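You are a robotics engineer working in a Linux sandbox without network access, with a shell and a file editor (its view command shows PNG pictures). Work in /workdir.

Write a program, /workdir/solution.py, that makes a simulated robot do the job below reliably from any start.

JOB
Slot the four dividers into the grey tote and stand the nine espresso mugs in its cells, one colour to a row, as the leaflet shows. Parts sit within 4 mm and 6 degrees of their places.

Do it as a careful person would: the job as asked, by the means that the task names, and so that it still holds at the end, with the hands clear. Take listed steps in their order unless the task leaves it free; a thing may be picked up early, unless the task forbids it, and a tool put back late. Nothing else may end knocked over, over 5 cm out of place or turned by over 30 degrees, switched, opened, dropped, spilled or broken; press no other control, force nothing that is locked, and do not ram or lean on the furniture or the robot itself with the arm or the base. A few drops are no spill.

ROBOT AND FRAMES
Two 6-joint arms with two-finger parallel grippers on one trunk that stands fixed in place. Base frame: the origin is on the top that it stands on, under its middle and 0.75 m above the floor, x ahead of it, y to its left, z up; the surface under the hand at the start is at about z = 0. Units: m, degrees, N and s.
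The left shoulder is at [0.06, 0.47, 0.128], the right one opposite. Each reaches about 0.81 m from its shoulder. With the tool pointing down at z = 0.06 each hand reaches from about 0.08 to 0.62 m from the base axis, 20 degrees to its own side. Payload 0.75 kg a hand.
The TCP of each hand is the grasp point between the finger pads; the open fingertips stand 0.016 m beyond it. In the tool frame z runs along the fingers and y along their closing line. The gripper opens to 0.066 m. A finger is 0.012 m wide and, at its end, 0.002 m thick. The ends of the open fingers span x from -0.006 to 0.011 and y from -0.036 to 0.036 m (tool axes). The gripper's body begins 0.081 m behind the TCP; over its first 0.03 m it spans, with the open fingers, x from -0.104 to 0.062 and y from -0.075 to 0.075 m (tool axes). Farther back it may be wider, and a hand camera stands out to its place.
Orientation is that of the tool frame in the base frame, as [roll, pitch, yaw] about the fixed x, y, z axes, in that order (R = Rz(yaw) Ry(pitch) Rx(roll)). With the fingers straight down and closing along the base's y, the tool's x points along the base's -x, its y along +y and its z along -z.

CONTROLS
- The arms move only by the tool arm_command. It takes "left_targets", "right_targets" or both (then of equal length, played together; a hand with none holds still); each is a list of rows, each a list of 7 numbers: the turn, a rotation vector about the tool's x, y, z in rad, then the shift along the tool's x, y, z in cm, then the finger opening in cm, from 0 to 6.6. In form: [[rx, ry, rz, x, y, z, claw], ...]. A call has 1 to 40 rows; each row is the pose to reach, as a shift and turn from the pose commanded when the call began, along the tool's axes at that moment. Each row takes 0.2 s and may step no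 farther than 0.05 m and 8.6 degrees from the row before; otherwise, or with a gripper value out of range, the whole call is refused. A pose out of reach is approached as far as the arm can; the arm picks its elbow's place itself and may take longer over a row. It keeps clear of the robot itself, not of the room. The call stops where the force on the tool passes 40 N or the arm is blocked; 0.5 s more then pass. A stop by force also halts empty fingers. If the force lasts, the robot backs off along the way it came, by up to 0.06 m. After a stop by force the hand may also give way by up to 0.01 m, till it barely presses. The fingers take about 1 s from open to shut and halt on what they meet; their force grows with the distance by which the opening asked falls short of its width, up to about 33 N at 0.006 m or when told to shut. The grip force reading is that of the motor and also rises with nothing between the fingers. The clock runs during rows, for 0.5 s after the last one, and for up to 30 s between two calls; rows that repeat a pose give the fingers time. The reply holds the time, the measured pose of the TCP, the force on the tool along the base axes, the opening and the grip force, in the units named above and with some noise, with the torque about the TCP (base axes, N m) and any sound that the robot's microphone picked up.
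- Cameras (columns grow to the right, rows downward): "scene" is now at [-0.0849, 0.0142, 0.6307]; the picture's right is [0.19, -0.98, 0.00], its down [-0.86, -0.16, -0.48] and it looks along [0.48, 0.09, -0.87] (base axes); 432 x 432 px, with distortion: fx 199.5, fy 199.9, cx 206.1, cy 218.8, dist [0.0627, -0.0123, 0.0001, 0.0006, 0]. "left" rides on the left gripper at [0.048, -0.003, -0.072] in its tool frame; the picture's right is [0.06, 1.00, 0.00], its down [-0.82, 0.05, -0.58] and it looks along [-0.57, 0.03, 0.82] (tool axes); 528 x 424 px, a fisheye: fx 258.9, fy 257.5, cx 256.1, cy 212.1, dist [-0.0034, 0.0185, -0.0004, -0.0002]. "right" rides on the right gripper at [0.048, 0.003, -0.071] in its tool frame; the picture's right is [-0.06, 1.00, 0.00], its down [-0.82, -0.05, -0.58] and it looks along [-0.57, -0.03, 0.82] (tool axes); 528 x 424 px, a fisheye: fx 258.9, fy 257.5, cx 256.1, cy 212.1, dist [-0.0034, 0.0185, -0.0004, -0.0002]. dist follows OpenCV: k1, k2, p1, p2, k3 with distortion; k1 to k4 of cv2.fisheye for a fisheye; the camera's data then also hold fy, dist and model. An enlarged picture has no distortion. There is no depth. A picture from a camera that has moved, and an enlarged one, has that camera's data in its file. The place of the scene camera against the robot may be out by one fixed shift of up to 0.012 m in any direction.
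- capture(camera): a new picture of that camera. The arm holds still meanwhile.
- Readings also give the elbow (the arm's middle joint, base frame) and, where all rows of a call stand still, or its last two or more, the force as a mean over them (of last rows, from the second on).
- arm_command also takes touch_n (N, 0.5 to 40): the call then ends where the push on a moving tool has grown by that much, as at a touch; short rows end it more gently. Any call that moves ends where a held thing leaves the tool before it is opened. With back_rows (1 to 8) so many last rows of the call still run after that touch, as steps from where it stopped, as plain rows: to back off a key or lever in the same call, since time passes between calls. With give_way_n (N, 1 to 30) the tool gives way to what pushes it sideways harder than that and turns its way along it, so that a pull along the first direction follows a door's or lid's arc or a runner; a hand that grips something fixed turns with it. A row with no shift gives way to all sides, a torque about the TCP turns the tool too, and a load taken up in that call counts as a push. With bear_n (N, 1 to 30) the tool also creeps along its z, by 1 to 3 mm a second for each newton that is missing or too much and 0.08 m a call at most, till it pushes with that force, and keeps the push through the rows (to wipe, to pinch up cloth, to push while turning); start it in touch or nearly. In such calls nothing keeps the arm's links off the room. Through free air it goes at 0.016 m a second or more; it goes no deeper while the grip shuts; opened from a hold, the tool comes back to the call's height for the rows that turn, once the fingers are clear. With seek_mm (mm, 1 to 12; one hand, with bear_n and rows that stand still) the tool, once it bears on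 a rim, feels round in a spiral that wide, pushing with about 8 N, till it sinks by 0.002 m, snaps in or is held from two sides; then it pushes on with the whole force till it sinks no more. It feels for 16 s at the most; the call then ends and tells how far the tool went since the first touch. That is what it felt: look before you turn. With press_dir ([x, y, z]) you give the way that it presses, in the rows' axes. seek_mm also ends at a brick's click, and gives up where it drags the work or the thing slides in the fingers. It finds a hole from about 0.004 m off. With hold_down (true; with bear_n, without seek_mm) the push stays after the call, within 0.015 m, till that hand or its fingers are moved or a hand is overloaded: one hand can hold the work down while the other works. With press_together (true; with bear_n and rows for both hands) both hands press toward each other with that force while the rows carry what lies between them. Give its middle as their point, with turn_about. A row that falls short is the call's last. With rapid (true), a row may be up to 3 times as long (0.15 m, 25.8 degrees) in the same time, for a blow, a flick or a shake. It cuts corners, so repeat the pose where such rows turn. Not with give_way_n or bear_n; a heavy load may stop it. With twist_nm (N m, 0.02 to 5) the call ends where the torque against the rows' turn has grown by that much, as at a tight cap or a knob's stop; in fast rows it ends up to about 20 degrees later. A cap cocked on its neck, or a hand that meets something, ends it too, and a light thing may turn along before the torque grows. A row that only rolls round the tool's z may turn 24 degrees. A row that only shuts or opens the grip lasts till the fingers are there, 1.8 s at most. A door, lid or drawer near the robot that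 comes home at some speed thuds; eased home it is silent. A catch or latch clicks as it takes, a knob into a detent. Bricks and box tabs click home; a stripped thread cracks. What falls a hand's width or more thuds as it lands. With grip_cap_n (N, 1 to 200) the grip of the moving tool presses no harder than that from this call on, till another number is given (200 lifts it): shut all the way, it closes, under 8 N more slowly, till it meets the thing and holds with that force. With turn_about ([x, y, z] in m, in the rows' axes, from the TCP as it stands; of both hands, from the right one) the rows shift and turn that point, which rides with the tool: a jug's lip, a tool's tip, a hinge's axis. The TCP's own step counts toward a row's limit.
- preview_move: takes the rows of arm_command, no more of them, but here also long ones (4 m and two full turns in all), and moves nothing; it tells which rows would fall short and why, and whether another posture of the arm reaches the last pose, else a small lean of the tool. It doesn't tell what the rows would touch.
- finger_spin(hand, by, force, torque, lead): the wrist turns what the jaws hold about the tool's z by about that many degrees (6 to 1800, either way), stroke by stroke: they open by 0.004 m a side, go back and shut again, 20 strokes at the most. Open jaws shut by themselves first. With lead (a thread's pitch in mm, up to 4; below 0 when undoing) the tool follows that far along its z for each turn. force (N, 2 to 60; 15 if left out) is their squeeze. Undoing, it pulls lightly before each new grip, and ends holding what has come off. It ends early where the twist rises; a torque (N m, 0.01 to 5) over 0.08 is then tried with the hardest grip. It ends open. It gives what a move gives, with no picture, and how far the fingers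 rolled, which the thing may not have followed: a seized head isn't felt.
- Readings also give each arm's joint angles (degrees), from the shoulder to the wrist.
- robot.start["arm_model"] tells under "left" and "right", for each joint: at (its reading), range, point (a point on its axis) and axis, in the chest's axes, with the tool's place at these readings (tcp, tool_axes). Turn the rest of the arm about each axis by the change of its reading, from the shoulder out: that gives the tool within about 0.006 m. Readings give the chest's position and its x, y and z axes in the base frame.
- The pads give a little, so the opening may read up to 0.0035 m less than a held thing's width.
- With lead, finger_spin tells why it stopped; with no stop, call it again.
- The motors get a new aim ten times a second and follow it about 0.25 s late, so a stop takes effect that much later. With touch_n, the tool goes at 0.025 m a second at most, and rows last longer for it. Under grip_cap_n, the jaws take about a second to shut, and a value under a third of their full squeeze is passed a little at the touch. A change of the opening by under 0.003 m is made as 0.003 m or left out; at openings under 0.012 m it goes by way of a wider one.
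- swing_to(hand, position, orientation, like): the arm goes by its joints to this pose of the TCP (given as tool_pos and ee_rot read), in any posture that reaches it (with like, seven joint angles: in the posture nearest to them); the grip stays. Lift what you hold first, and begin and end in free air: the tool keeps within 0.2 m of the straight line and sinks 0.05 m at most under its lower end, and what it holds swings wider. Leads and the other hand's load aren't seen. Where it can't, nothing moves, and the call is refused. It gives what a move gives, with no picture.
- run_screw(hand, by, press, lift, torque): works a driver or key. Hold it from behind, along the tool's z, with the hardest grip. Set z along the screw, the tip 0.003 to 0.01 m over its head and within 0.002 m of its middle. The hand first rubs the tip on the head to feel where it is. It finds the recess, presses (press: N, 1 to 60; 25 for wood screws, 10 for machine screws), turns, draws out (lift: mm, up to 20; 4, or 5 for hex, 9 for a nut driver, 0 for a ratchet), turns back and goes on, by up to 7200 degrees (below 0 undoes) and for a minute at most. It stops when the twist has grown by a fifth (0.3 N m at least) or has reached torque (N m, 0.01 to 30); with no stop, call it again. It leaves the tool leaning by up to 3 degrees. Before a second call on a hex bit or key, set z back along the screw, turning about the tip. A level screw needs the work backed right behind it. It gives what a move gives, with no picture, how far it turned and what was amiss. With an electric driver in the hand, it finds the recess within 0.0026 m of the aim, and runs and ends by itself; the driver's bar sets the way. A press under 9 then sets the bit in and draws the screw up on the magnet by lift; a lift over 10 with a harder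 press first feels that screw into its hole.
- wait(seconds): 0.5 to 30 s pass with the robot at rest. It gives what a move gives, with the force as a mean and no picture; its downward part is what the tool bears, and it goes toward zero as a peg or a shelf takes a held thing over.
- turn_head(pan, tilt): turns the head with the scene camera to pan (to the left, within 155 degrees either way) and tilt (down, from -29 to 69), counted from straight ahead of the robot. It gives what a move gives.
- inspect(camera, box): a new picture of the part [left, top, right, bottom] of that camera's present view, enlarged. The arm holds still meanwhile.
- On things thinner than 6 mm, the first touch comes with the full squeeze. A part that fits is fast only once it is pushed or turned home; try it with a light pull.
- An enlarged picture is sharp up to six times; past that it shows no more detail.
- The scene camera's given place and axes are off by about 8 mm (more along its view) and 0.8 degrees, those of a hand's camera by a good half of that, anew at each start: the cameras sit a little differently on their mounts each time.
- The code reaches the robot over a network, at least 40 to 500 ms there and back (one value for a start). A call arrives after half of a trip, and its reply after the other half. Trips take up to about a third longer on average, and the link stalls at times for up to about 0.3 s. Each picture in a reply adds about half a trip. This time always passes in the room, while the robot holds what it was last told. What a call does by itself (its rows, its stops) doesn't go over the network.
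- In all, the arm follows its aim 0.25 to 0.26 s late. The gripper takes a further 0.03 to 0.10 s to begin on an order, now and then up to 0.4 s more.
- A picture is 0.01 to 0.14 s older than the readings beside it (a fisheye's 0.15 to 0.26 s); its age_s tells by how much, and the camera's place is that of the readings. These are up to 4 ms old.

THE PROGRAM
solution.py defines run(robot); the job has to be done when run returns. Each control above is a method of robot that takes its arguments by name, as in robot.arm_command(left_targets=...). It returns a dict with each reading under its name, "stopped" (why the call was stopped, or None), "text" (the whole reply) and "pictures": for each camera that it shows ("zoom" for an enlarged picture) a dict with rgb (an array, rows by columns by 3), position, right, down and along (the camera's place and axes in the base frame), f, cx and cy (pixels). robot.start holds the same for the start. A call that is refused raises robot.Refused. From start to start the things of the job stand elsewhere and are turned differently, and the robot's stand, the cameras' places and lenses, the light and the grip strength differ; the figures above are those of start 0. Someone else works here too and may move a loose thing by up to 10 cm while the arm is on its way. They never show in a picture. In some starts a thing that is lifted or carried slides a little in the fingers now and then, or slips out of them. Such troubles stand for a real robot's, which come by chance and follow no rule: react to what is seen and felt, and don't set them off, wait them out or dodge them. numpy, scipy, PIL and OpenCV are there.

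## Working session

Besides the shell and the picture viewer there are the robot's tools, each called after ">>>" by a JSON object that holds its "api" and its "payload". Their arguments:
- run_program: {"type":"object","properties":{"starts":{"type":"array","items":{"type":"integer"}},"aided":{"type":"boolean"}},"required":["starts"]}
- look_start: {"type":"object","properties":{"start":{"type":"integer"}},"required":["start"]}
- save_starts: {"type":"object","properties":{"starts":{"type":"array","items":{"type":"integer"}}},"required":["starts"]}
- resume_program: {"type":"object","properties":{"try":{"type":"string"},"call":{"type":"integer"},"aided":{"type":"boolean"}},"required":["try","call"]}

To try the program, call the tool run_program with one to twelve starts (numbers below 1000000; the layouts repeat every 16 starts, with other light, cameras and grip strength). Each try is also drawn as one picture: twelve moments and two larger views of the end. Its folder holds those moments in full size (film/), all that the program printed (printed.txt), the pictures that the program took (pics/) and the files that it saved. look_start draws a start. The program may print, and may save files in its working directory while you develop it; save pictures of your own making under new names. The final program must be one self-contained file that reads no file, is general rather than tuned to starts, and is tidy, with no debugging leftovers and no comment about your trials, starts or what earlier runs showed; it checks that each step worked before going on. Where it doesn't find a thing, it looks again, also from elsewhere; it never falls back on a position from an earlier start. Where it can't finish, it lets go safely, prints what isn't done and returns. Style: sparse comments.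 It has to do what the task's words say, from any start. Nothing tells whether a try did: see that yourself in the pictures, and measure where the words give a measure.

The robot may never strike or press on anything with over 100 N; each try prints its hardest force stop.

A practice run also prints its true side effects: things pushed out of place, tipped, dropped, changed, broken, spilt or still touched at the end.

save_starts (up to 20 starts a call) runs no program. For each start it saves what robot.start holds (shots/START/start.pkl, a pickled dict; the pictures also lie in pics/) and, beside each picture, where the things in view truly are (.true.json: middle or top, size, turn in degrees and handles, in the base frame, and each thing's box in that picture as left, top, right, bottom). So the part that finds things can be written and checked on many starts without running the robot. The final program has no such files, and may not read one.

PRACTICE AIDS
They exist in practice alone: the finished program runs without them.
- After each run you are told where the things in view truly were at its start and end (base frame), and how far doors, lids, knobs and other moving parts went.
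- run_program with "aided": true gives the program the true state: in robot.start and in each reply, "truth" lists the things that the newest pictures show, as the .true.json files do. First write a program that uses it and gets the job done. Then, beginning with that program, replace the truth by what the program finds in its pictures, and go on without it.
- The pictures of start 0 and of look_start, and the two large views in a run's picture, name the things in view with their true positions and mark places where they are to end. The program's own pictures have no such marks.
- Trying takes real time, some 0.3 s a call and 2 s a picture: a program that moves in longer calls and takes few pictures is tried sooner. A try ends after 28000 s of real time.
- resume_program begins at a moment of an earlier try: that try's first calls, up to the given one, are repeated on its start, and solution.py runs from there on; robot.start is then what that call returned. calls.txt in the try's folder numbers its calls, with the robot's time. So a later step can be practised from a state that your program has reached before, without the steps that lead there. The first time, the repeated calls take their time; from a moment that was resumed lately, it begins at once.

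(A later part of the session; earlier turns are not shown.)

```bash
cd /workdir && wc -l src/*.py && cat src/f_job.py
```

```text
   97 src/a_core.py
  202 src/b_fit.py
  196 src/c_shapes.py
  172 src/c_spot.py
  276 src/d_arm.py
  274 src/e_world.py
  696 src/f_job.py
 1913 total
# The leaflet's steps: each kind of part with its places in the tote.
STEPS = ([('long', [flat(0, s * PITCH[1] / 2, FLOOR + BOARD_H) for s in (1, -1)]),
          ('short', [flat(s * PITCH[0] / 2, 0, FLOOR + BOARD_H, 90 * DEG) for s in (-1, 1)])]
         + [(colour, [flat(*(PITCH * [column, row] + MUG_OFFSET), FLOOR + MUG_H, HANDLE_TURN) for column in (1, 0, -1)])
            for colour, row in ROWS])
HALF_TURN, UPRIGHT = flat(0, 0, 0, np.pi), pose(Z * MUG_H)
PADS = pose((.003, 0, .007))
SHARED_REACH = .64


def grip_at(point, heading, lean):
    return pose(point, downward(heading * DEG, lean * DEG)) @ inv(PADS)


def cheapest(options):
    return sorted(options, key=lambda option: option[0])


def rim_grips(leans, widest):
    return cheapest(((turn / 45) ** 2 + (lean / (20 if lean > 0 else 13)) ** 2 + back / 30 + (.008 - depth) * 150,
                     grip_at(-Z * depth, back + turn, lean))
                    for back in leans for lean in leans[back] for depth in (.008, .004)
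                    for turn in (-64, -50, -35, -20, -8, 0, 8, 16, 24, 35, 50, 64) if abs(turn) <= widest)


# Ways to hold a part, as (cost, tool pose in the part's frame). Placing needs the handle in the camera's view.
PICKING_GRIPS = rim_grips(dict.fromkeys((0, 180), (0, 12, -12, 22, -22, 31, -31)), 64)
PLACING_GRIPS = rim_grips({0: (0, 12, -12, 22, -22, 31), 180: (22, 31)}, 50)
BOARD_GRIPS = cheapest(((shift / .05) ** 2 + (lean / 20) ** 2, grip_at((shift, 0, -.013), back, lean))
                       for back in (0, 180) for shift in (0, .014, -.014, .066, -.066)
                       for lean in (0, 12, -12, 24, -24))


def side_grips(mug):
    """Ways to hold a mug on its side: slanted ones that can stand it up, and others that can only move it."""
    def across(depth, slant, height=.004):
        return [grip_at((height, 0, -depth), back, lean) for back, lean in ((0, -slant), (180, slant))]

    def clear_of_handle(options):
        up, fingers = np.arctan2(mug.T[2, 1], mug.T[2, 0]), FingerShape(OPEN).cloud()
        ways = [(cost + abs(tilt) / 20, flat(0, 0, 0, up + tilt * DEG) @ grip)
                for cost, grips in options for grip in grips for tilt in (0, 14, -14)]
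        return cheapest(way for way in ways if outside_box(apply(way[1], fingers), *MugShape.HANDLE_BOX).min() > .001)

    lengthwise = [grip @ PADS @ flat(0, 0, 0, 90 * DEG) @ inv(PADS) for grip in across(.03, 90, .02)]
    slanted = [(.3, across(.022, 45)), (.2, across(.03, 45)), (1, across(.03, 53)[:1]), (2, across(.022, 61)[:1])]
    steep = [(abs(slant - 90) / 20, across(.03, slant)) for slant in (90, 75, 105, 60, 120)]
    return clear_of_handle(slanted), clear_of_handle(steep + [(3, lengthwise)])


Carry = namedtuple('Carry', 'part arm grip seat spot')


class Job:
    def __init__(self, robot):
        self.robot = robot
        self.arms = [Arm(robot, 'left'), Arm(robot, 'right')]
        self.world = World(robot, self.arms)
        self.filled, self.awkward, self.lost, self.upset = {}, [], set(), False

    def other(self, arm):
        return self.arms[arm is self.arms[0]]

    # Moving

    def travel(self, arm, goal):
        """Swings to a pose along the lowest arch that clears everything."""
        end, start = arm.posture(goal, DEG), arm.q
        if end is None:
            raise Trouble(f'{arm.side} arm: out of reach')
        low, (far, turn) = arm.tool[2, 3], norm(gap(arm.tool, goal).reshape(2, 3))
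        shares = eased(max(np.abs(end - start).max() / (6.5 * DEG), far / .028) + 2)
        enough = min(.02, *(self.world.clearance(arm, q) - .001 for q in (start, end)))
        paths = []
        for lift, pull in ((.02, 0), (.06, .04), (.1, .1), (.16, .18)):
            path = []
            for t in shares:
                q = start + (end - start) * t
                T, arch = arm.model(q)[0], np.sqrt(abs(np.sin(np.pi * t))) * min(1, max(far / .15, turn))
                out = (T[:3, 3] - arm.shoulder) * [1, 1, 0]
                T[:3, 3] -= unit(out) * arch * np.clip(norm(out) - .2, 0, pull)
                T[2, 3] = low + (goal[2, 3] - low) * t + lift * arch
                bent = arm.solve(T, q)
                path.append(q if bent is None or np.abs(bent - q).max() > 70 * DEG else bent)
            paths.append((min(self.world.clearance(arm, q) for q in path), path))
            if paths[-1][0] >= enough:
                break
        room, path = max(paths, key=lambda p: p[0])
        if room < min(.004, enough):
            raise Trouble(f'{arm.side} arm: no free way')
        arm.follow(path)

    def park(self, arm):
        goal = pose((.3, np.copysign(.55, arm.shoulder[1]), .28), downward(np.pi))
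        if norm(gap(arm.tool, goal)[:3]) > .05:
            self.travel(arm, goal)

    def rise(self, arm, height):
        """Lifts the hand straight up, as far towards this height as it reaches."""
        for z in np.arange(height, arm.tool[2, 3] + .005, -.02):
            goal = raised(arm.tool, z - arm.tool[2, 3])
            if arm.posture(goal, 0) is not None:
                return arm.line(goal, .012, learn=arm.synced)

    def vantage(self, arm, point, heading, height):
        """Takes the hand above a point, or as near to that as it comes."""
        home = unit((arm.shoulder - point) * [1, 1, 0])
        for pull in (.07, .1, .13, .16, .2, .25):
            goal = pose(point * [1, 1, 0] + home * pull + Z * height, downward(heading))
            q = arm.posture(goal)
            if q is not None and q[2] > 38 * DEG and self.world.clearance(arm, q) > .015:
                return self.travel(arm, goal)
        raise Trouble(f'{arm.side} arm: no place to look from')

    def watch(self, arm):
        """Aims the hand camera at the tote from the arm's own side."""
        side = unit(np.array([-.25, np.sign(arm.shoulder[1]), 0]))
        goal = pose(self.world.tote.T[:3, 3] + side * .225 + Z * .25, downward(np.arctan2(side[1], side[0]), -42 * DEG))
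        if norm(gap(arm.tool, goal)[:3]) > .02:
            self.travel(arm, goal)

    # Measuring

    def landmarks(self, view):
        return [(view, self.world.tote)] + [(view, p.reset(p.T)) for p in self.world.parts
                                            if p.board and p.seat is not None]

    def learn_from_tote(self, arm, view, fits):
        shares, counts = np.transpose([fits[view, mark] for _, mark in self.landmarks(view)])
        matched = shares @ counts > .36 * counts.sum() > 6 and surprise(view) < 35
        if matched:
            arm.learn(view)
        return matched

    def calibrate(self, arm):
        """Learns the arm's true pose from looks at its own fingers and at the tote."""
        world, sign = self.world, np.sign(arm.shoulder[1])
        mounted, looks = False, 0
        for turn, height in ((0, .22), (70, .19), (-40, .21), (35, .24), (0, .25), (60, .23)):
            self.vantage(arm, world.tote.T[:3, 3] - X * .03, (180 - sign * turn) * DEG, height)
            mounted = mounted or arm.find_mount()
            view = world.look(arm)
            if not world.tote_at_rest():
                world.await_tote()
                continue
            share, count = align([(view, world.tote)], world.things(), 200)[view, world.tote]
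            if share > .7 and count > 60 and surprise(view) < 30:
                arm.learn(view)
                arm.gain = world.balance(view)
                looks += 1
            if mounted and looks >= 2:
                return
        if not looks:
            raise Trouble(f'the {arm.side} camera does not show the tote')

    def examine(self, arm, part, near):
        """Measures a standing part with the hand camera; near tells that it was just seen from this hand."""
        world, view = self.world, self.world.look(arm)
        if part.board:
            rack = [p for p in world.parts if p.board and p.seat is None] if part.seat is None else [part]
            shift = [.002, .001, .0003] if near else [.006, .003, .0003]
            pairs = [(view, p.loosen(shift, [.7, .1, .7])) for p in rack]
        elif near or part.fallen or part in world.find_mugs(view, part.T[:3, 3], .11, close=True):
            pairs = [(view, part.loosen([.003, .003, 0], [0, 0, 5]))]
        else:
            world.forget(part)
            return False
        share, count = align(pairs, world.things())[view, part]
        if share < .4 or count < 25 or surprise(view) > 30:
            for _, p in pairs:
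                p.reset(p.guess)
            raise Trouble(f'the {part.kind} part is not where it was')
        arm.learn(view)
        if near and not (part.board or part.fallen):
            world.turn_handle(view, part)
        return True

    def study(self, mug):
        """Finds anew how a fallen mug lies, with a hand camera looking at one of its ends."""
        world, centre = self.world, apply(mug.T, -Z * MUG_H / 2)
        axis = np.arctan2(mug.T[1, 2], mug.T[0, 2])
        turns = [axis + (end + aside) * DEG for aside in (0, 30, -30, 60, -60) for end in (0, 180)]
        goals = [flat(*centre, turn) @ pose((.07, 0, .13), downward(0)) for turn in turns]
        ways = [(arm, goal) for goal in goals for arm in self.arms if self.strain(arm, mug, goal, OPEN) < 3]
        views = [world.zoom(centre, .12)]
        for arm, goal in ways[:1]:
            self.park(self.other(arm))
            self.travel(arm, goal)
            views.append(world.look(arm))
            self.park(arm)
        world.forget(mug)
        return world.find_fallen(views, mug.kind, centre, .08)

    def steady_views(self, *arms):
        """Pictures from these hands and of the scene, all taken while the tote stands still."""
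        world = self.world
        for _ in range(4):
            views = [world.look(arm) for arm in arms if arm]
            scene = world.zoom(world.tote.T[:3, 3], .17)
            if world.tote_at_rest(scene):
                return views, scene.reset(scene.T, spread(.0005, .04))
            world.await_tote()
        raise Trouble('the tote does not come to rest')

    def measure_load(self, arm, watcher=None):
        """Measures the held part and the tote together."""
        world, part = self.world, arm.load
        part.reset(arm.tool @ arm.held)
        views, scene = self.steady_views(arm, watcher)
        if part.board:
            part.loosen([.004, .0008, .003], [.5, 2, .5])
            pairs = [(v, part) for v in (*views, scene)] + [(scene, world.tote)]
            fits = align(pairs + [pair for v in views for pair in self.landmarks(v)], world.things(), 100)
            in_camera = inv(views[0].T) @ part.T
            if max(fits[pair][0] for pair in pairs[:-1]) < .4:
                raise Trouble('the divider is not seen in the hand')
        else:
            in_camera = self.see_held_mug(arm, views[0])
            fits = align(self.landmarks(views[0]), world.things())
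        if not any([self.learn_from_tote(a, view, fits) for a, view in zip((arm, watcher), views)]):
            arm.doubt_place()
            raise Trouble('the tote is not where it was')
        arm.held = arm.camera @ in_camera
        part.reset(arm.tool @ arm.held)

    def see_held_mug(self, arm, view):
        mug, root = arm.load.reset(arm.tool @ arm.held), view.root
        mug.loosen([.002, .001, .003], [1.5, 4, 4])
        if align([(view.reset(view.T), mug)])[view, mug][0] < .4:
            raise Trouble('the mug is not seen in the hand')
        view.reset(view.T, root)
        return inv(view.T) @ mug.T

    # Planning

    def strain(self, arm, part, T, opening):
        """How awkward it is to have the hand at a pose and to lift it from there."""
        high = arm.posture(raised(T, .095))
        low = None if high is None else arm.solve(T, high)
        if low is None or (low < arm.limits[:, 0] + 2 * DEG).any() or (low > arm.limits[:, 1] - 2 * DEG).any():
            return np.inf
        room = min(self.world.clearance(arm, q, opening, part) for q in (low, high))
        if room < .0015:
            return np.inf
        failed = sum(a is arm and norm(gap(T, A) / np.repeat([.015, 14 * DEG], 3)) < 1 for a, A in self.awkward)
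        stretch = max(0, (57 if part.board else 45) - high[2] / DEG)
        return (stretch / 14) ** 2 + (max(0, .007 - room) / .003) ** 2 + 1.5 * failed

    def hold(self, part, grips, stations, limit=np.inf, arms=None):
        """The easiest of these ways to hold a part at each of these poses and openings, as (cost, arm, grip)."""
        best = limit, None, None
        for cost, grip in grips:
            for arm in arms or self.arms:
                total = cost
                for T, opening in stations:
                    if total < best[0]:
                        total += self.strain(arm, part, T @ grip, opening)
                if total < best[0]:
                    best = total, arm, grip
        return best

    def remoteness(self, points):
        """The distance from the shoulder that is farther away."""
        return np.max([norm((points - arm.shoulder)[..., :2]) for arm in self.arms], 0)

    def free_spots(self, mug, shared):
        """Places on the table with room for a mug; those that both arms reach come first if shared, else last."""
        spots = np.vstack([lattice((.11, -.2, .03), (.27, .2, .03), (5, 11, 1)),
                           lattice((.24, .26, .03), (.42, .46, .03), (4, 5, 1))])
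        room, far = room_at(spots, self.world.things(mug)), self.remoteness(spots)
        cost = np.maximum(far, .5) if shared else -np.minimum(far, SHARED_REACH + .04)
        cost += np.maximum(0, .16 - norm(spots[:, :2])) - np.minimum(room, .09)
        return [spots[i] for i in np.argsort(cost) if room[i] > .06 and not self.world.in_tote(spots[i])]

    def stopover(self, mug, rest, *holds):
        """The place on the table where a mug, resting in this attitude, is most easily held in each of these ways."""
        least, best, spots = np.inf, None, self.free_spots(mug, len(holds) > 1)
        for spot in spots[:8] + spots[8::3]:
            for turn in (0, 30, -30, 60, -60, 90, -90, 120, -120, 150, -150, 180):
                stop, cost = flat(*spot[:2], 0, np.pi + turn * DEG) @ rest, 0
                for arm, grip in holds:
                    if cost < least:
                        cost += self.strain(arm, mug, stop @ grip, OPEN)
                if cost < .6:
                    return stop
                if cost < least:
                    least, best = cost, stop
        return best

    def direct(self, parts, seat, limit=np.inf):
        """The easiest carry of one of these parts straight into a seat."""
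        tote, best = self.world.tote.T, None
        for part in sorted(parts, key=lambda p: norm((p.T - tote)[:2, 3])):
            for way in [seat, seat @ HALF_TURN] if part.board else [seat]:
                cost, arm, grip = self.hold(part, BOARD_GRIPS if part.board else PLACING_GRIPS,
< truncated lines 304-387 >
...ot @ inv(arm.held)
        for height in (.042, .015):
            arm.line(raised(goal, height), .012, learn=False)
            if norm(gap(arm.tool, raised(goal, height))[:3]) > .01:
                raise Trouble('something stands where the mug is to be put down')
        arm.line(raised(goal, -.002 * mug.fallen), .005, learn=False)
        self.release(arm)
        self.world.forget(mug)
        self.world.parts.append(Part(spot, mug.kind))

    def put_back(self, arm):
        """Returns the held divider to the slot that it came from."""
        board = arm.load
        self.travel(arm, raised(board.origin @ inv(arm.held), .08))
        for aside in (0, .0015, -.0015, .003, -.003):
            goal = board.origin @ pose(Y * aside) @ inv(arm.held)
            arm.approach(raised(goal, .03))
            arm.line(goal, .005, learn=False)
            if arm.tool[2, 3] < goal[2, 3] + .004:
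                break
            arm.line(raised(goal, .04), .008, learn=False)
        else:
            arm.line(raised(goal, .012), .005, learn=False)
        self.release(arm)

    def goal(self, arm, seat, height):
        return raised(self.world.tote.T @ seat, height) @ inv(arm.held)

    def miss(self, part, seat, height):
        """How far the part's outline lies from where it should at this height over its seat, along the seat's axes."""
        return apply(inv(raised(self.world.tote.T @ seat, height)) @ part.T, part.shape.hull) - part.shape.hull

    def line_up(self, arm, seat, height, tolerance, watcher=None):
        """Brings the held part over its seat till the cameras show it there."""
        for attempt in range(10):
            hover = height + .01 * (attempt == 0)
            if norm(gap(arm.tool, self.goal(arm, seat, height))[:2]) > .02:
                self.travel(arm, self.goal(arm, seat, height + .022))
                if watcher:
                    self.watch(watcher)
            arm.approach(self.goal(arm, seat, hover))
            self.measure_load(arm, watcher)
            miss = self.miss(arm.load, seat, height)
            if (np.abs(miss) < np.multiply(tolerance, 1 + .12 * attempt)).all():
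                return
        raise Trouble(f'the {arm.load.kind} part does not settle over its place')

    def lower_board(self, arm, seat):
        """Dips one corner of the held divider into its slot, slides it to the wall and lowers the other end."""
        board, watcher, dipped, within = arm.load, self.other(arm), .040, .031

        def tipped(end, pitch, inward, sway=0.):
            corner = pose((end * board.shape.half, 0, -BOARD_H))
            return seat @ corner @ pose(-X * end * inward, rot(np.array([0, end * pitch, sway]) * DEG)) @ inv(corner)

        def elbow(end):
            q = arm.posture(self.goal(arm, tipped(end, 5, 0), .08), 0)
            return 0 if q is None else q[2]

        end = max((1, -1), key=elbow)
        self.line_up(arm, tipped(end, 5, .002), .057, (.0015, .0011, .005), watcher)
        arm.line(raised(arm.tool, self.goal(arm, tipped(end, 5, .002), dipped)[2, 3] - arm.tool[2, 3]), .006)
        for sway in (0, .45, .6):
            arm.line(self.goal(arm, tipped(end, 5, -.0012), dipped), .003, learn=False)
            arm.follow(arm.trace([self.goal(arm, tipped(end, 5 * (1 - t), -.0015, sway * np.sin(4 * np.pi * t)),
                                            dipped - .003 * t) for t in np.linspace(0, 1, 15 if sway else 6)[1:]]),
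                       learn=False)
            arm.line(self.goal(arm, seat, within), .004, learn=False)
            self.measure_load(arm, watcher)
            miss = self.miss(board, seat, within)
            if np.abs(miss[:, 1]).max() > .0045 or miss[:, 2].min() > .008:
                break
            if miss[:, 2].max() < .007:
                arm.line(self.goal(arm, seat, -.002), .006, learn=False)
                return True
            end = np.sign(board.shape.hull[np.argmin(miss[:, 2]), 0])
        arm.line(raised(arm.tool, .035), .008, learn=False)
        return False

    def astray(self, mug, seat):
        """How far a mug's foot is from its place, as a share of what the job allows."""
        off, foot = inv(self.world.tote.T @ seat) @ mug.T, np.array([[0, 0, -MUG_H], [.0085, 0, -MUG_H]])
        return max(norm((apply(off, foot) - foot)[:, :2]).max() / .004, abs(yaw_of(off)) / (6 * DEG))

    def lower_mug(self, arm, seat):
        """Lowers the held mug to the floor of its cell, and anew while it lands off its place."""
        self.line_up(arm, seat, .068, (.0022, .0022, .01))
        arm.line(self.goal(arm, seat, .02), .009)
        self.measure_load(arm)
        for attempt in range(5):
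            if self.astray(arm.load, seat) > 1:
                break
            arm.line(self.goal(arm, seat, .001), .006, learn=False)
            self.measure_load(arm)
            height = self.miss(arm.load, seat, 0)[:, 2].min()
            if self.astray(arm.load, seat) < .33 + .06 * attempt and height < .004:
                return True
            arm.line(self.goal(arm, seat, .024), .008, learn=False)
        arm.line(raised(arm.tool, .05), .009)
        return False

    def put_in(self, arm, seat):
        part = arm.load
        if not any((self.lower_board if part.board else self.lower_mug)(arm, seat) for _ in range(6)):
            raise Trouble(f'the {part.kind} part does not go into its place')
        self.release(arm)
        part.seat = seat
        part.reset(self.world.tote.T @ seat)

    def verify(self, part, seat, views, share=.6):
        """Whether these pictures show a part in its seat; if not, it counts as loose again."""
        world, part.seat = self.world, None
        part.loosen(*(([.0005, .001, .002], [.5, 1, .4]) if part.board else ([.002, .002, 0], [0, 0, 4])))
        pairs = [(view, part) for view in views]
        fits = align(pairs + [pair for view in views for pair in self.landmarks(view)], world.things())
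        if any(fits[pair][0] > .4 and fits[pair][1] > 20 for pair in pairs):
            if part.board and (np.abs(self.miss(part, seat, 0)[:, 1:]) < (.003, .0045)).all():
                part.seat = seat
            elif not part.board and self.astray(part, seat) < share:
                part.seat = inv(world.tote.T) @ part.T
        part.reset(part.T if part.seat is None else world.tote.T @ part.seat)
        return part.seat is not None

    # The job

    def search(self, kind):
        """Looks for parts of a kind again, in the end with the hand cameras from all round."""
        world = self.world
        for arm in self.arms:
            self.park(arm)
        world.survey(kind in LENGTH)
        for arm, side in zip(self.arms, (1, -1)):
            for x, y in ((.34, .26), (.5, .2), (.5, .5), (.25, .62), (.18, .25), (.2, .02)):
                if not world.lacks(kind):
                    return self.park(arm)
                centre = np.array([x, y * side, 0])
                self.vantage(arm, centre, np.pi, .26)
                view = world.look(arm)
                if kind in LENGTH:
                    rack = world.find_boards(view, centre, .22, close=True)
                    world.forget(*(p for p in world.parts if rack and p.board and p.seat is None))
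                    world.parts += rack
                else:
                    world.find_mugs(view, centre, .17, close=True)
                    if world.lacks(kind):
                        world.find_fallen([view], kind, centre, .17)
            self.park(arm)

    def count_mugs(self):
        """Makes sure that every mug is accounted for, since an unseen one could be in the way."""
        self.world.renew_mugs()
        for colour, _ in ROWS:
            if self.world.lacks(colour) and colour not in self.lost:
                self.search(colour)
        self.lost = {colour for colour, _ in ROWS if self.world.lacks(colour)}

    def occupants(self, seat):
        """The parts that stand in or across a seat without having been found right there."""
        back = inv(self.world.tote.T @ seat)
        return [p for p in self.world.parts if p.seat is None and norm(apply(back, p.T[:3, 3])[:2]) < .03]

    def next_carry(self, kind, places):
        """The next carry for a step of the leaflet, with the place that it serves."""
        world = self.world
        if not world.loose(kind):
            self.search(kind)
        if not world.loose(kind):
            raise Trouble(f'no {kind} part is to be seen')
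        taken = {index: self.occupants(seat) for index, seat in places}
        options = [(index, seat, [p for p in taken[index] if p.kind == kind]) for index, seat in places]
        outside = [p for p in world.loose(kind) if not any(p in parts for parts in taken.values())]
        seated = [p for p in self.filled.values() if p.kind == kind and p.board]
        options += [(index, seat, parts) for parts in (outside, seated) for index, seat in places if not taken[index]]
        for index, seat, parts in options:
            standing = [p for p in parts if not p.fallen]
            carry = standing and self.plan(standing, seat)
            if carry:
                return index, carry
        for mug in self.hindrances(kind, sum(taken.values(), [])):
            mug = self.study(mug) if mug.fallen else mug
            carry = mug and self.set_aside(mug)
            if carry:
                return None, carry
        raise Trouble(f'no {kind} part can be brought to its place')

    def hindrances(self, kind, occupants):
        """Mugs to be moved first: fallen, in a wrong cell, too near to what is wanted, or where hands change."""
        wanted = self.world.loose(kind)
        others = [p for p in self.world.parts if p.seat is None and not p.board and p not in wanted]
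        near = cheapest((room_at(apply(p.T, p.shape.hull), wanted).min(), p) for p in others)
        between = cheapest((self.remoteness(p.T[:3, 3]), p) for p in others)
        return ([p for p in wanted if p.fallen] + [p for p in occupants if p in others]
                + [p for room, p in near if room < .05] + [p for far, p in between if far < SHARED_REACH])

    def advance(self, kind, places):
        """Carries one part of a kind into an open place, or part of the way."""
        self.world.await_tote()
        if kind not in LENGTH:
            self.count_mugs()
        index, (part, arm, grip, seat, spot) = self.next_carry(kind, places)
        watcher = self.other(arm) if part.board else None
        if watcher:
            self.watch(watcher)
        else:
            self.park(self.other(arm))
        try:
            planned = part.T @ grip
            if not self.fetch(arm, part, grip):
                return self.awkward.append((arm, planned))
            if seat is None:
                return self.set_down(arm, spot)
            self.put_in(arm, seat)
        except Trouble:
            self.awkward.append((arm, (self.world.tote.T @ seat if arm.load and spot is None else part.T) @ grip))
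            raise
        views, scene = self.steady_views(arm, watcher)
        if self.verify(part, seat, views + [scene] * part.board):
            self.filled[kind, index] = part

    def clear_hands(self):
        """Puts down whatever is still held and takes both hands out of the way."""
        for arm in self.arms:
            part = arm.load
            if not arm.synced:
                arm.resync()
            if part and not part.fits(arm.width):
                arm.load = None
                self.world.forget(part)
            if arm.load:
                self.rise(arm, .15)
                if part.board:
                    self.put_back(arm)
                else:
                    spot = self.stopover(part, UPRIGHT, (arm, inv(arm.held)))
                    self.set_down(arm, part.origin if spot is None else spot)
            if arm.opening < arm.width + .001 < OPEN - .004:
                arm.grip(min(OPEN, arm.width + .006))
            self.rise(arm, .15)
            if arm.opening < OPEN:
                arm.grip(OPEN)
        for arm in self.arms:
            self.park(arm)

    def second_look(self, mug, seat):
        """Whether a mug is in its seat, as seen from right above it."""
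        place = self.world.tote.T @ seat
        _, arm, grip = self.hold(mug, PLACING_GRIPS, [(raised(place, .03), OPEN)])
        if not arm:
            return False
        self.park(self.other(arm))
        self.travel(arm, raised(place @ grip, .06))
        return self.verify(mug, seat, self.steady_views(arm)[0], .8)

    def check_all(self):
        """Measures every mug in the tote once more, from above with each hand."""
        views = []
        for arm in self.arms:
            self.park(self.other(arm))
            self.vantage(arm, self.world.tote.T[:3, 3] - X * .03, np.pi, .18)
            views += self.steady_views(arm)[0]
        self.park(arm)
        for kind, seats in STEPS[2:]:
            for index, seat in enumerate(seats):
                mug = self.filled.pop((kind, index), None)
                for mug in [mug] if mug else self.occupants(seat):
                    if mug.kind == kind and (self.verify(mug, seat, views, .8) or self.second_look(mug, seat)):
                        self.filled[kind, index] = mug

    def open_places(self, kind):
        return [(i, seat) for i, seat in enumerate(dict(STEPS)[kind]) if (kind, i) not in self.filled]

    def missing(self):
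        return [kind for kind, _ in STEPS for _ in self.open_places(kind)]

    def do_step(self, kind):
        troubles = 0
        for _ in range(24):
            try:
                if self.upset:
                    self.clear_hands()
                    self.world.survey(kind in LENGTH)
                    self.upset = False
                if not self.open_places(kind) or troubles > 8:
                    return
                self.advance(kind, self.open_places(kind))
            except (Trouble, self.robot.Refused) as trouble:
                print(trouble)
                troubles += 1 if self.world.loose(kind) else 3
                self.upset = True

    def run(self):
        for arm in self.arms:
            self.rise(arm, .29)
            arm.resync()
            self.park(arm)
        self.world.find_tote()
        self.world.survey(True)
        for arm in self.arms:
            self.calibrate(arm)
            self.park(arm)
        for _ in range(3):
            for kind, _ in STEPS:
                self.do_step(kind)
                if kind in LENGTH and self.open_places(kind):
                    return
            self.check_all()
            if not self.missing():
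                return


def run(robot):
    job = Job(robot)
    for step in (job.run, job.clear_hands):
        try:
            step()
        except (Trouble, robot.Refused, np.linalg.LinAlgError) as trouble:
            print(trouble)
    print('not done: ' + ', '.join(job.missing()) if job.missing() else 'done')
```

```bash
cd /workdir && cat src/d_arm.py
```

```text
OPEN = .066
HAND = (((-.04, -.075, -.125), (.04, .075, -.081)), ((-.104, -.035, -.16), (0, .035, -.081)),
        ((0, -.025, -.11), (.068, .025, -.062)))
HAND_POINTS = np.vstack([lattice(*box, (3, 3, 2)) for box in HAND])


class Trouble(Exception):
    """A step that did not work out."""


def downward(heading, lean=0.):
    """Tool axes with x towards the heading and the fingers leaning that way from straight down."""
    return rot(Z * heading) @ rot(X * np.pi) @ rot(Y * lean)


def eased(n):
    """Shares of a move, slowing towards the end."""
    t = np.arange(1, int(n) + 1) / int(n)
    return t + t * t - t ** 3


class Arm:
    """One arm, with a running estimate of how its true pose differs from its readings."""
    JOINTS = [0, 1, 3, 4, 5, 6]
    OFFSET, BASE, SAG, LOCAL, MOUNT = slice(0, 6), slice(6, 12), 12, slice(13, 19), slice(19, 25)
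    DOUBT = np.r_[np.array([1, 1, 1.5, 2, 2, 2.5]) * DEG, .016, .014, .003, np.array([.3, .3, 1.1, .3]) * DEG,
                  .001, .001, .002, [.2 * DEG] * 3, .004, .003, .005, [.35 * DEG] * 3]
    # How far each joint rests from its command: by itself, by friction, per metre of lever, by friction under it.
    LAG = np.radians([[-.02, -.14, -.48, -.03, .08, -.02], [-.13, -.04, -.1, -.2, -.18, -.14],
                      [0, 2.7, 2.65, 9.7, 3.6, 6.8], [0, -1.6, -1.1, 0, 0, 0]])

    def __init__(self, robot, side):
        self.robot, self.side = robot, side
        start = robot.start
        model, chest = start['arm_model'][side], Z * start['chest position'][2]
        self.zero = np.radians(model['at'])[self.JOINTS]
        self.limits = np.radians(model['range'])[self.JOINTS]
        self.points = np.array(model['point'])[self.JOINTS] + chest
        self.axes = unit(np.array(model['axis'])[self.JOINTS])
        self.home = pose(model['tcp'] + chest, Rotation.from_matrix(np.array(model['tool_axes']).T).as_matrix())
        self.shoulder = self.points[1]
        self.error, self.cov = np.zeros(25), np.diag(self.DOUBT ** 2)
        self.extra_lag, self.push = np.zeros((2, 6)), np.zeros(6)
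        self.load, self.held, self.gain = None, np.eye(4), 1.
        self.q = self.zero
        self.read(start)
        self.command, self.opening = self.reading, OPEN
        self.mount = inv(self.reading) @ View(start['pictures'][side]).told
        self.synced = False

    def chain(self, q):
        T, axes, points = np.eye(4), [], []
        for axis, point, angle in zip(self.axes, self.points, q - self.zero):
            axes.append(T[:3, :3] @ axis)
            points.append(apply(T, point))
            R = rot(axis * angle)
            T = T @ pose(point - R @ point, R)
        T = T @ self.home
        return T, np.vstack([np.cross(axes, T[:3, 3] - np.array(points)).T, np.transpose(axes)]), np.array(points)

    def model(self, q):
        """True tool pose at these readings, and its derivative by the error terms."""
        e = self.error
        load = np.sin(q[1]) + .5 * np.sin(q[1] + q[2]) - .9
        T, J, _ = self.chain(q + e[self.OFFSET] + np.eye(6)[1] * load * e[self.SAG])
        base = np.eye(6)
        base[:3, 3:] = np.cross(np.eye(3), T[:3, 3]).T
        T = nudged(T, base @ e[self.BASE] + e[self.LOCAL])
        return T, np.c_[J, base, J[:, 1] * load, np.eye(6), np.zeros((6, 6))]

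    @property
    def tool(self):
        return self.model(self.q)[0]

    @property
    def camera(self):
        return nudged(self.mount, self.error[self.MOUNT])

    def solve(self, goal, q, forward=None):
        """Joint readings for a pose, or None where it is out of reach."""
        q = np.array(q, float)
        for _ in range(25):
            T, J = (forward or self.model)(q)[:2]
            miss, J = gap(T, goal), J[:, :6]
            if np.abs(miss).max() < 2e-5:
                return q
            step = np.linalg.solve(J.T @ J + 1e-6 * np.eye(6), J.T @ miss)
            q += step * min(1, .4 / np.abs(step).max())
        return None

    def posture(self, goal, margin=4 * DEG):
        """The elbow-up posture for a pose, or None where it is out of reach or near a joint's limit."""
        out = goal[:3, 3] - .2 * goal[:3, 2] - self.shoulder - self.error[self.BASE][:3]
        if norm(out) > .615:
            return None
        q = np.array([np.arctan2(out[1], out[0]) * self.axes[0, 2], 0, 90 * DEG, 0, 90 * DEG, 0])
        T, J, _ = self.chain(q)
        q[5] = wrap(yaw_of(goal) - yaw_of(T)) * np.sign(J[5, 5])
        q = self.solve(goal, q)
        if q is None:
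            return None
        q[5] = wrap(q[5])
        fits = (q > self.limits[:, 0] + margin).all() and (q < self.limits[:, 1] - margin).all()
        return q if fits and q[2] > 28 * DEG else None

    def read(self, reply):
        side, before = self.side, self.q
        axes = Rotation.from_euler('xyz', reply[side + '_ee_rot'], degrees=True).as_matrix()
        self.reading = pose(reply[side + '_tool_pos'], axes)
        self.width = reply[side + '_grip_width']
        rough = np.radians(reply[side + '_joint angles'])[self.JOINTS]
        q = self.solve(self.reading, rough, self.chain)
        self.q = rough if q is None or np.abs(q - rough).max() > 2 * DEG else q
        keep = np.exp(-norm(self.q - before) / .8)
        fade = np.ones(25)
        fade[self.LOCAL] = keep
        self.error = self.error * fade
        self.cov = self.cov * np.outer(fade, fade) + np.diag((1 - fade ** 2) * self.DOUBT ** 2)

    def aim(self, q, push=0):
        """The pose to command so that the joints come to rest at q after turning the way of push."""
        T, J, joints = self.chain(q)
        lever = np.cross(T[:3, 3] - .12 * T[:3, 2] - joints, J[3:].T)[:, 2]
        weight = 1.09 if self.load and not self.load.board else 1
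        rest, friction, sag, drag = self.LAG
        rest, friction = self.extra_lag + (rest + sag * lever * weight, friction + drag * np.abs(lever))
        return self.chain(q - rest - push * friction)[0]

    def resync(self):
        """Sets the commanded pose outright, since rows only count from it."""
        T = self.aim(self.q)
        angles = np.insert(np.degrees(self.q), 2, 0)
        try:
            self.read(self.robot.swing_to(
                hand=self.side, position=T[:3, 3].tolist(), like=angles.tolist(),
                orientation=Rotation.from_matrix(T[:3, :3]).as_euler('xyz', degrees=True).tolist()))
        except self.robot.Refused:
            return
        self.command, self.synced, self.push = T, True, np.zeros(6)

    def rows(self, poses):
        steps = [inv(self.command) @ T for T in poses]
        return [[*rotvec(D[:3, :3]).tolist(), *(D[:3, 3] * 100).tolist(), self.opening * 100] for D in steps]

    def send(self, poses, **options):
        for i in range(0, len(poses), 16):
            part = poses[i:i + 16]
            reply = self.robot.arm_command(**{self.side + '_targets': self.rows(part)}, **options)
            self.command = part[-1]
            self.read(reply)
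            if reply['stopped'] or 'short by' in reply['text']:
                self.command, self.synced = self.aim(self.q), False
                raise Trouble(f"{self.side} arm: {reply['stopped'] or 'fell short'}")

    def follow(self, path, hold=2, learn=True):
        """Moves through joint readings, leading each joint by the lag that its friction causes."""
        poses, last = [], self.q
        for q in path:
            self.push = np.where(np.abs(q - last) > 1e-6, np.clip(self.push + (q - last) / (.04 * DEG), -1, 1), 0)
            before = poses[-1] if poses else self.command
            d = gap(before, self.aim(q, self.push))
            n = int(max(norm(d[:3]) / .045, norm(d[3:]) / (8.3 * DEG))) + 1
            poses += [nudged(before, d * k / n) for k in range(1, n + 1)]
            last = q
        self.send(poses + poses[-1:] * hold)
        if learn:
            off = np.clip(self.q - last, -.8 * DEG, .8 * DEG) * (np.abs(self.push) == 1)
            self.extra_lag += (.12 * off, .04 * off * self.push)

    def trace(self, poses):
        path = [self.q]
        for T in poses:
            path.append(self.solve(T, path[-1]))
            if path[-1] is None:
                raise Trouble(f'{self.side} arm: out of reach')
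        return path[1:]

    def line(self, goal, step=.02, **options):
        """Moves the tool along a straight line, slowing towards the end."""
        start = self.tool
        d = gap(start, goal)
        shares = eased(max(norm(d[:3]) / step, norm(d[3:]) / (6 * DEG)) + 2)
        self.follow(self.trace([nudged(start, d * t) for t in shares]), **options)

    def approach(self, goal):
        """Comes to a pose from a little above, with a run-up in every joint so that none sticks short."""
        q = self.solve(goal, self.q)
        if q is None:
            raise Trouble(f'{self.side} arm: out of reach')
        above = self.solve(raised(goal, .02), q)
        run = np.ones(6) * 1e-9 if above is None else q - above
        run = np.where(np.abs(run) > .8 * DEG, run, .8 * DEG * np.sign(run))
        self.follow([self.q + (q - run - self.q) * t for t in eased(4 + norm(q - run - self.q) / (4 * DEG))],
                    hold=0, learn=False)
        self.follow([q - run * (1 - t) for t in eased(5)])

    def links(self, q):
        """Points along the upper arm, forearm and wrist."""
        T, _, joints = self.chain(q)
        corners = [joints[1], joints[2], joints[4], T[:3, 3] - .15 * T[:3, 2]]
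        return [np.linspace(a, b, n) + self.error[self.BASE][:3] for a, b, n in zip(corners, corners[1:], (6, 6, 2))]

    def cloud(self, q, opening=None):
        """Points and radii that cover the arm and what it holds."""
        T = self.model(q)[0]
        parts = [(apply(T, FingerShape(opening or self.width).cloud()), 0),
                 (apply(T, HAND_POINTS), .008),
                 (np.vstack(self.links(q)), .05)]
        if self.load:
            parts.append((apply(T @ self.held, self.load.shape.hull), 0))
        return np.vstack([P for P, _ in parts]), np.concatenate([np.full(len(P), r) for P, r in parts])

    def own_room(self, q, opening=None):
        """How far the commanded hand stays outside the zone that the robot keeps round the arm's base."""
        T = self.aim(q)
        fingers = FingerShape(opening or self.width).cloud()
        P = apply(T, np.vstack([fingers, HAND_POINTS]))
        P = np.c_[norm(P[:, :2] - self.shoulder[:2]), P[:, 2]]
        return min(outside_box(P[:len(fingers)], -1, (.115, .087)).min(), outside_box(P, -1, (.066, .22)).min())

    def solids(self):
        """Convex solids that cover the arm in a picture."""
        T, cube = self.tool, lattice([-1] * 3, [1] * 3)
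        hand = FingerShape(self.width).solids() + [lattice(*box) for box in HAND]
        return ([apply(T, P) for P in hand] + [self.shoulder + cube * [.05, .05, .04] - Z * .06]
                + [np.vstack([P[0] + .038 * cube, P[-1] + .038 * cube]) for P in self.links(self.q)])

    def grip(self, opening):
        self.opening = opening
        self.send([self.command])
        self.send([self.command] * 2)

    def capture(self):
        return View(self.robot.capture(camera=self.side)['pictures'][self.side], self.gain)

    def look(self):
        """A picture from the hand camera, with its expected pose and the fingers masked."""
        view = self.capture()
        q = self.solve(view.told @ inv(self.mount), self.q, self.chain)
        self.q = self.q if q is None else q
        tool, A = self.model(self.q)
        T = tool @ self.camera
        A[:3] += np.cross(A[3:].T, T[:3, 3] - tool[:3, 3]).T
        A[:, self.MOUNT] = np.kron(np.eye(2), tool[:3, :3])
        noise = spread(.0003, .08)
        view.reset(T, np.linalg.cholesky(A @ self.cov @ A.T + noise @ noise.T))
        view.slope = A
        for solid in FingerShape(self.width).solids():
            view.block(apply(tool, solid), 4)
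        return view

    def learn(self, view):
        """Takes a fitted camera pose into the error estimate."""
        before = view.root @ view.root.T
        gain = self.cov @ view.slope.T @ np.linalg.inv(before)
        self.error = self.error + gain @ gap(view.guess, view.T)
        self.cov = self.cov - gain @ (before - view.cov) @ gain.T

    def doubt_place(self):
        self.cov[self.LOCAL, self.LOCAL] += np.diag(self.DOUBT[self.LOCAL] ** 2)

    def find_mount(self):
        """Finds where the camera sits on the hand from the outline of the open fingers."""
        self.read(self.robot.wait(seconds=1))
        view = self.capture()
        self.mount = inv(self.reading) @ view.told
        view.reset(self.mount, np.diag(self.DOUBT[self.MOUNT]))
        fingers = Body(np.eye(4), shape=FingerShape(OPEN))
        if align([(view, fingers)], starts=120)[view, fingers][0] < .65:
            return False
        view.slope = np.eye(25)[self.MOUNT]
        view.cov = view.cov + np.diag([.0003] * 3 + [0] * 3) ** 2
        self.learn(view)
        return True
```

```bash
cd /workdir && cat dev/logwrap.py; cat dev/logs.py | head -60; ls runs/030_start1103 | head -20
```

```text
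class _Log:
    def __init__(self, robot):
        import pickle
        self._r, self._pk = robot, pickle
        self.start, self.Refused = robot.start, robot.Refused
        self._f = open('log.pkl', 'wb')
        self.npic, self.ncall, self.clock = 0, 0, 0
        self._put('start', {}, robot.start)

    def _put(self, name, kw, r):
        for p in (r.get('pictures') or {}).values():
            p['index'] = self.npic
            self.npic += 1
        self.clock = r.get('clock', self.clock)
        r = dict(r)
        r['pictures'] = {c: {k: v for k, v in p.items() if k != 'rgb'} for c, p in (r.get('pictures') or {}).items()}
        self._pk.dump((name, kw, r), self._f)
        self._f.flush()

    def note(self, name, **kw):
        self._put('note', dict(kw, name=name), {})

    def __getattr__(self, name):
        def call(**kw):
            self.ncall += 1
            try:
                r = getattr(self._r, name)(**kw)
            except self.Refused as e:
                self._put('refused', dict(kw, name=name, why=str(e)), {})
                print('REFUSED', name, e)
                raise
            self._put(name, kw, r)
            return r
        return call


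_run, _align, _vinit = run, align, View.__init__
np.set_printoptions(precision=1, suppress=True, linewidth=200)


def _tw(d):
    return np.r_[d[:3] * 1e3, d[3:] / DEG]


def run(robot):
    import sys, traceback, time
    global align
    log, real, t0 = _Log(robot), sys.stdout, time.time()
    sys.stdout = open('out.txt', 'w', buffering=1)
    count = [0]

    def vinit(self, pic, gain=1.):
        _vinit(self, pic, gain)
        self.index, self.gain = pic.get("index"), gain
    View.__init__ = vinit

    def name(b):
        return f'v{b.index}' if isinstance(b, View) else getattr(b, 'kind', type(b.shape).__name__[:4])

    def align(pairs, others=(), starts=60):
        res = _align(pairs, others, starts)
        objs = list(dict.fromkeys([b for p in pairs for b in p] + list(others)))
        rec = [dict(name=name(b), T=b.T.copy(), guess=b.guess.copy(), root=b.root, index=getattr(b, "index", None), gain=getattr(b, "gain", 1.),
                    free=cv2.imencode('.png', b.free)[1] if isinstance(b, View) else None,
                    shape=(type(b.shape).__name__, dict(vars(b.shape))) if b.shape else None) for b in objs]
        who = sys._getframe(1).f_code.co_name
        log.note('fit', n=count[0], who=who, objs=rec, pairs=[(objs.index(v), objs.index(b)) for v, b in pairs],
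                 res=[res[p] for p in pairs], starts=starts)
        if who not in ('find_mugs', 'confirm_mug', 'best_outline') and not (who == 'tote_at_rest' and norm(gap(pairs[0][1].guess, pairs[0][1].T)[:3]) < .0005 and res[pairs[0]][0] > .7):
            movers = [b for b in dict.fromkeys(b for p in pairs for b in p) if b.root.shape[1]]
            print(f'    #{count[0]} {who}', ' '.join(f'{name(v)}:' + ','.join(f'{name(b)[0]}{res[w, b][0] * 100:.0f}/{res[w, b][1]}' for w, b in pairs if w is v) for v in dict.fromkeys(p[0] for p in pairs)),
                  '|', ' '.join(f'{name(b)}({norm(gap(b.guess, b.T)[:3]) * 1e3:.1f} {norm(gap(b.guess, b.T)[3:]) / DEG:.1f})' for b in movers))
        count[0] += 1
        return res

    def trace(cls, fn):
        inner = getattr(cls, fn)

        def outer(self, *a, **k):
            t = time.process_time()
            if fn == 'follow':
                before = self.q.copy()
            if fn not in ('next_carry', 'astray', 'approach', 'miss', 'verify', 'follow', 'await_tote', 'release', 'tote_at_rest', 'find_fallen'):
                print(f'[{log.ncall} t={log.clock:.0f}] {fn}', *[getattr(x, 'side', None) or getattr(x, 'kind', None) or (x if isinstance(x, (str, int)) else '') for x in a])
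            try:
                r = inner(self, *a, **k)
            except Trouble as e:
                if not hasattr(e, 'seen'):
                    e.seen = True
                    print(f'TROUBLE [{log.ncall}]', e)
                    real.write(f'[{log.ncall}] {fn}: {str(e)[:70]}\n')
                raise
            if fn == 'follow':
                log.note('lag', side=self.side, q=self.q, want=a[0][-1], aim=self.solve(self.command, self.q, self.chain), push=self.push, before=before, load=self.load and self.load.kind, learn=k.get('learn', True), hold=k.get('hold', 2), who=sys._getframe(1).f_code.co_name)
            if fn == 'tote_at_rest' and not r:
                print(f'  [{log.ncall}] tote now', self.tote.T[:2, 3] * 1e3, f'{yaw_of(self.tote.T) / DEG:.1f}')
            if fn == 'next_carry':
                c = r[1]
                g = c.grip
                print(f'[{log.ncall} t={log.clock:.0f}] PLAN', c.part.kind, r[0], c.part.T[:2, 3] * 1e3, f'{yaw_of(c.part.T) / DEG:.0f}', c.arm.side, 'turn %.0f lean %.0f shift %.0f' % (yaw_of(g) / DEG, np.arcsin(g[2, 0]) / DEG, g[0, 3] * 1e3), 'final' if c.spot is None else f'stage {c.spot[:2, 3] * 1e3}' + ' lying' * int(c.spot[2, 2] < .5) + ' fallen' * int(c.part.fallen), f'{time.process_time() - t:.1f}s')
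            if fn == 'miss':
                h = a[0].shape.hull
                print('  miss', '%.0f' % (a[2] * 1e3), (r[np.lexsort((h[:, 0], h[:, 2]))[[0, 11]]].ravel() if a[0].board else np.r_[r[:8].mean(0), r[8:16].mean(0), r[-1]]) * 1e3)
            if fn == 'astray' and sys._getframe(1).f_code.co_name != 'verify':
                print('  astray %.2f' % r, _tw(gap(np.eye(4), inv(self.world.tote.T @ a[1]) @ a[0].T)))
            if fn == 'verify':
                print('  VERIFY', a[0].kind, r, _tw(gap(a[1], inv(self.world.tote.T) @ a[0].T)))
            if fn == 'find_fallen' and r:
                print('  FALLEN', r.kind, [v.index for v in a[0]], apply(r.T, -Z * .03)[:2] * 1e3, 'heading %.0f roll %.0f' % (np.arctan2(r.T[1, 2], r.T[0, 2]) / DEG, np.arctan2(-r.T[2, 1], -r.T[2, 0]) / DEG))
            if fn == 'approach':
                print('  approach', _tw(gap(self.tool, a[0])))
            if fn == 'survey':
                print('  parts', ' '.join('%s(%.0f,%.0f,%.0f)' % (p.kind[0], *p.T[:2, 3] * 1e3, yaw_of(p.T) / DEG) for p in self.parts if p.seat is None))
            if fn in ('survey', 'verify', 'fetch'):
                w = getattr(self, 'world', self)
                log.note('world', fn=fn, tote=w.tote.T, parts=[(p.kind, p.T, p.seat) for p in w.parts], leaflet=w.leaflet and w.leaflet.T)
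            return r
        setattr(cls, fn, outer)
    for cls, fns in ((Job, 'calibrate fetch put_in set_down put_back release verify clear_hands next_carry astray miss search study check_all second_look'), (World, 'survey await_tote tote_at_rest find_fallen'), (Arm, 'approach follow')):
        for fn in fns.split():
            trace(cls, fn)
    try:
        _run(log)
    except Exception:
        traceback.print_exc(file=sys.stdout)
        real.write(traceback.format_exc()[-500:])
    sys.stdout.close()
    sys.stdout = real
    print(open('out.txt').read().splitlines()[-1], f'| calls {log.ncall} pics {log.npic} t {log.clock:.0f} real {time.time() - t0:.0f}')
import pickle,glob,cv2,os,json,numpy as np
def load(run,rgb=True):
    d=run if os.path.isdir(run) else glob.glob(f'/workdir/runs/{run}*')[0]
    out=[];f=open(d+'/log.pkl','rb')
    while True:
        try: out.append(pickle.load(f))
        except (EOFError,pickle.UnpicklingError): break
    pics=sorted(glob.glob(d+'/pics/*.png'),key=lambda p:int(os.path.basename(p).split('_')[0]))
    first=os.path.basename(pics[0]).split('_')[0]
    st=[p for p in pics if os.path.basename(p).startswith(first+'_')];rest=pics[len(st):];k=0
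    for name,kw,r in out:
        for c,p in r.get('pictures',{}).items():
            if name=='start': p['file']=[x for x in st if c in os.path.basename(x)][0]
            else: p['file']=rest[k];k+=1
            if rgb: p['rgb']=np.ascontiguousarray(cv2.imread(p['file'])[:,:,::-1])
    return out
def sheet(ims,name,cols=3,size=None):
    if size: ims=[cv2.resize(i,(size,int(size*i.shape[0]/i.shape[1])),interpolation=cv2.INTER_AREA) for i in ims]
    H=max(i.shape[0] for i in ims);W=max(i.shape[1] for i in ims)
    ims=[cv2.copyMakeBorder(np.ascontiguousarray(i),0,H-i.shape[0],0,W-i.shape[1],0) for i in ims]
    while len(ims)%cols: ims.append(ims[0]*0)
    cv2.imwrite(f'/workdir/tmp/{name}.png',np.vstack([np.hstack(ims[k:k+cols]) for k in range(0,len(ims),cols)])[:,:,::-1])
calls.txt
film
film.png
log.pkl
out.txt
pics
printed.txt
solution.py
```

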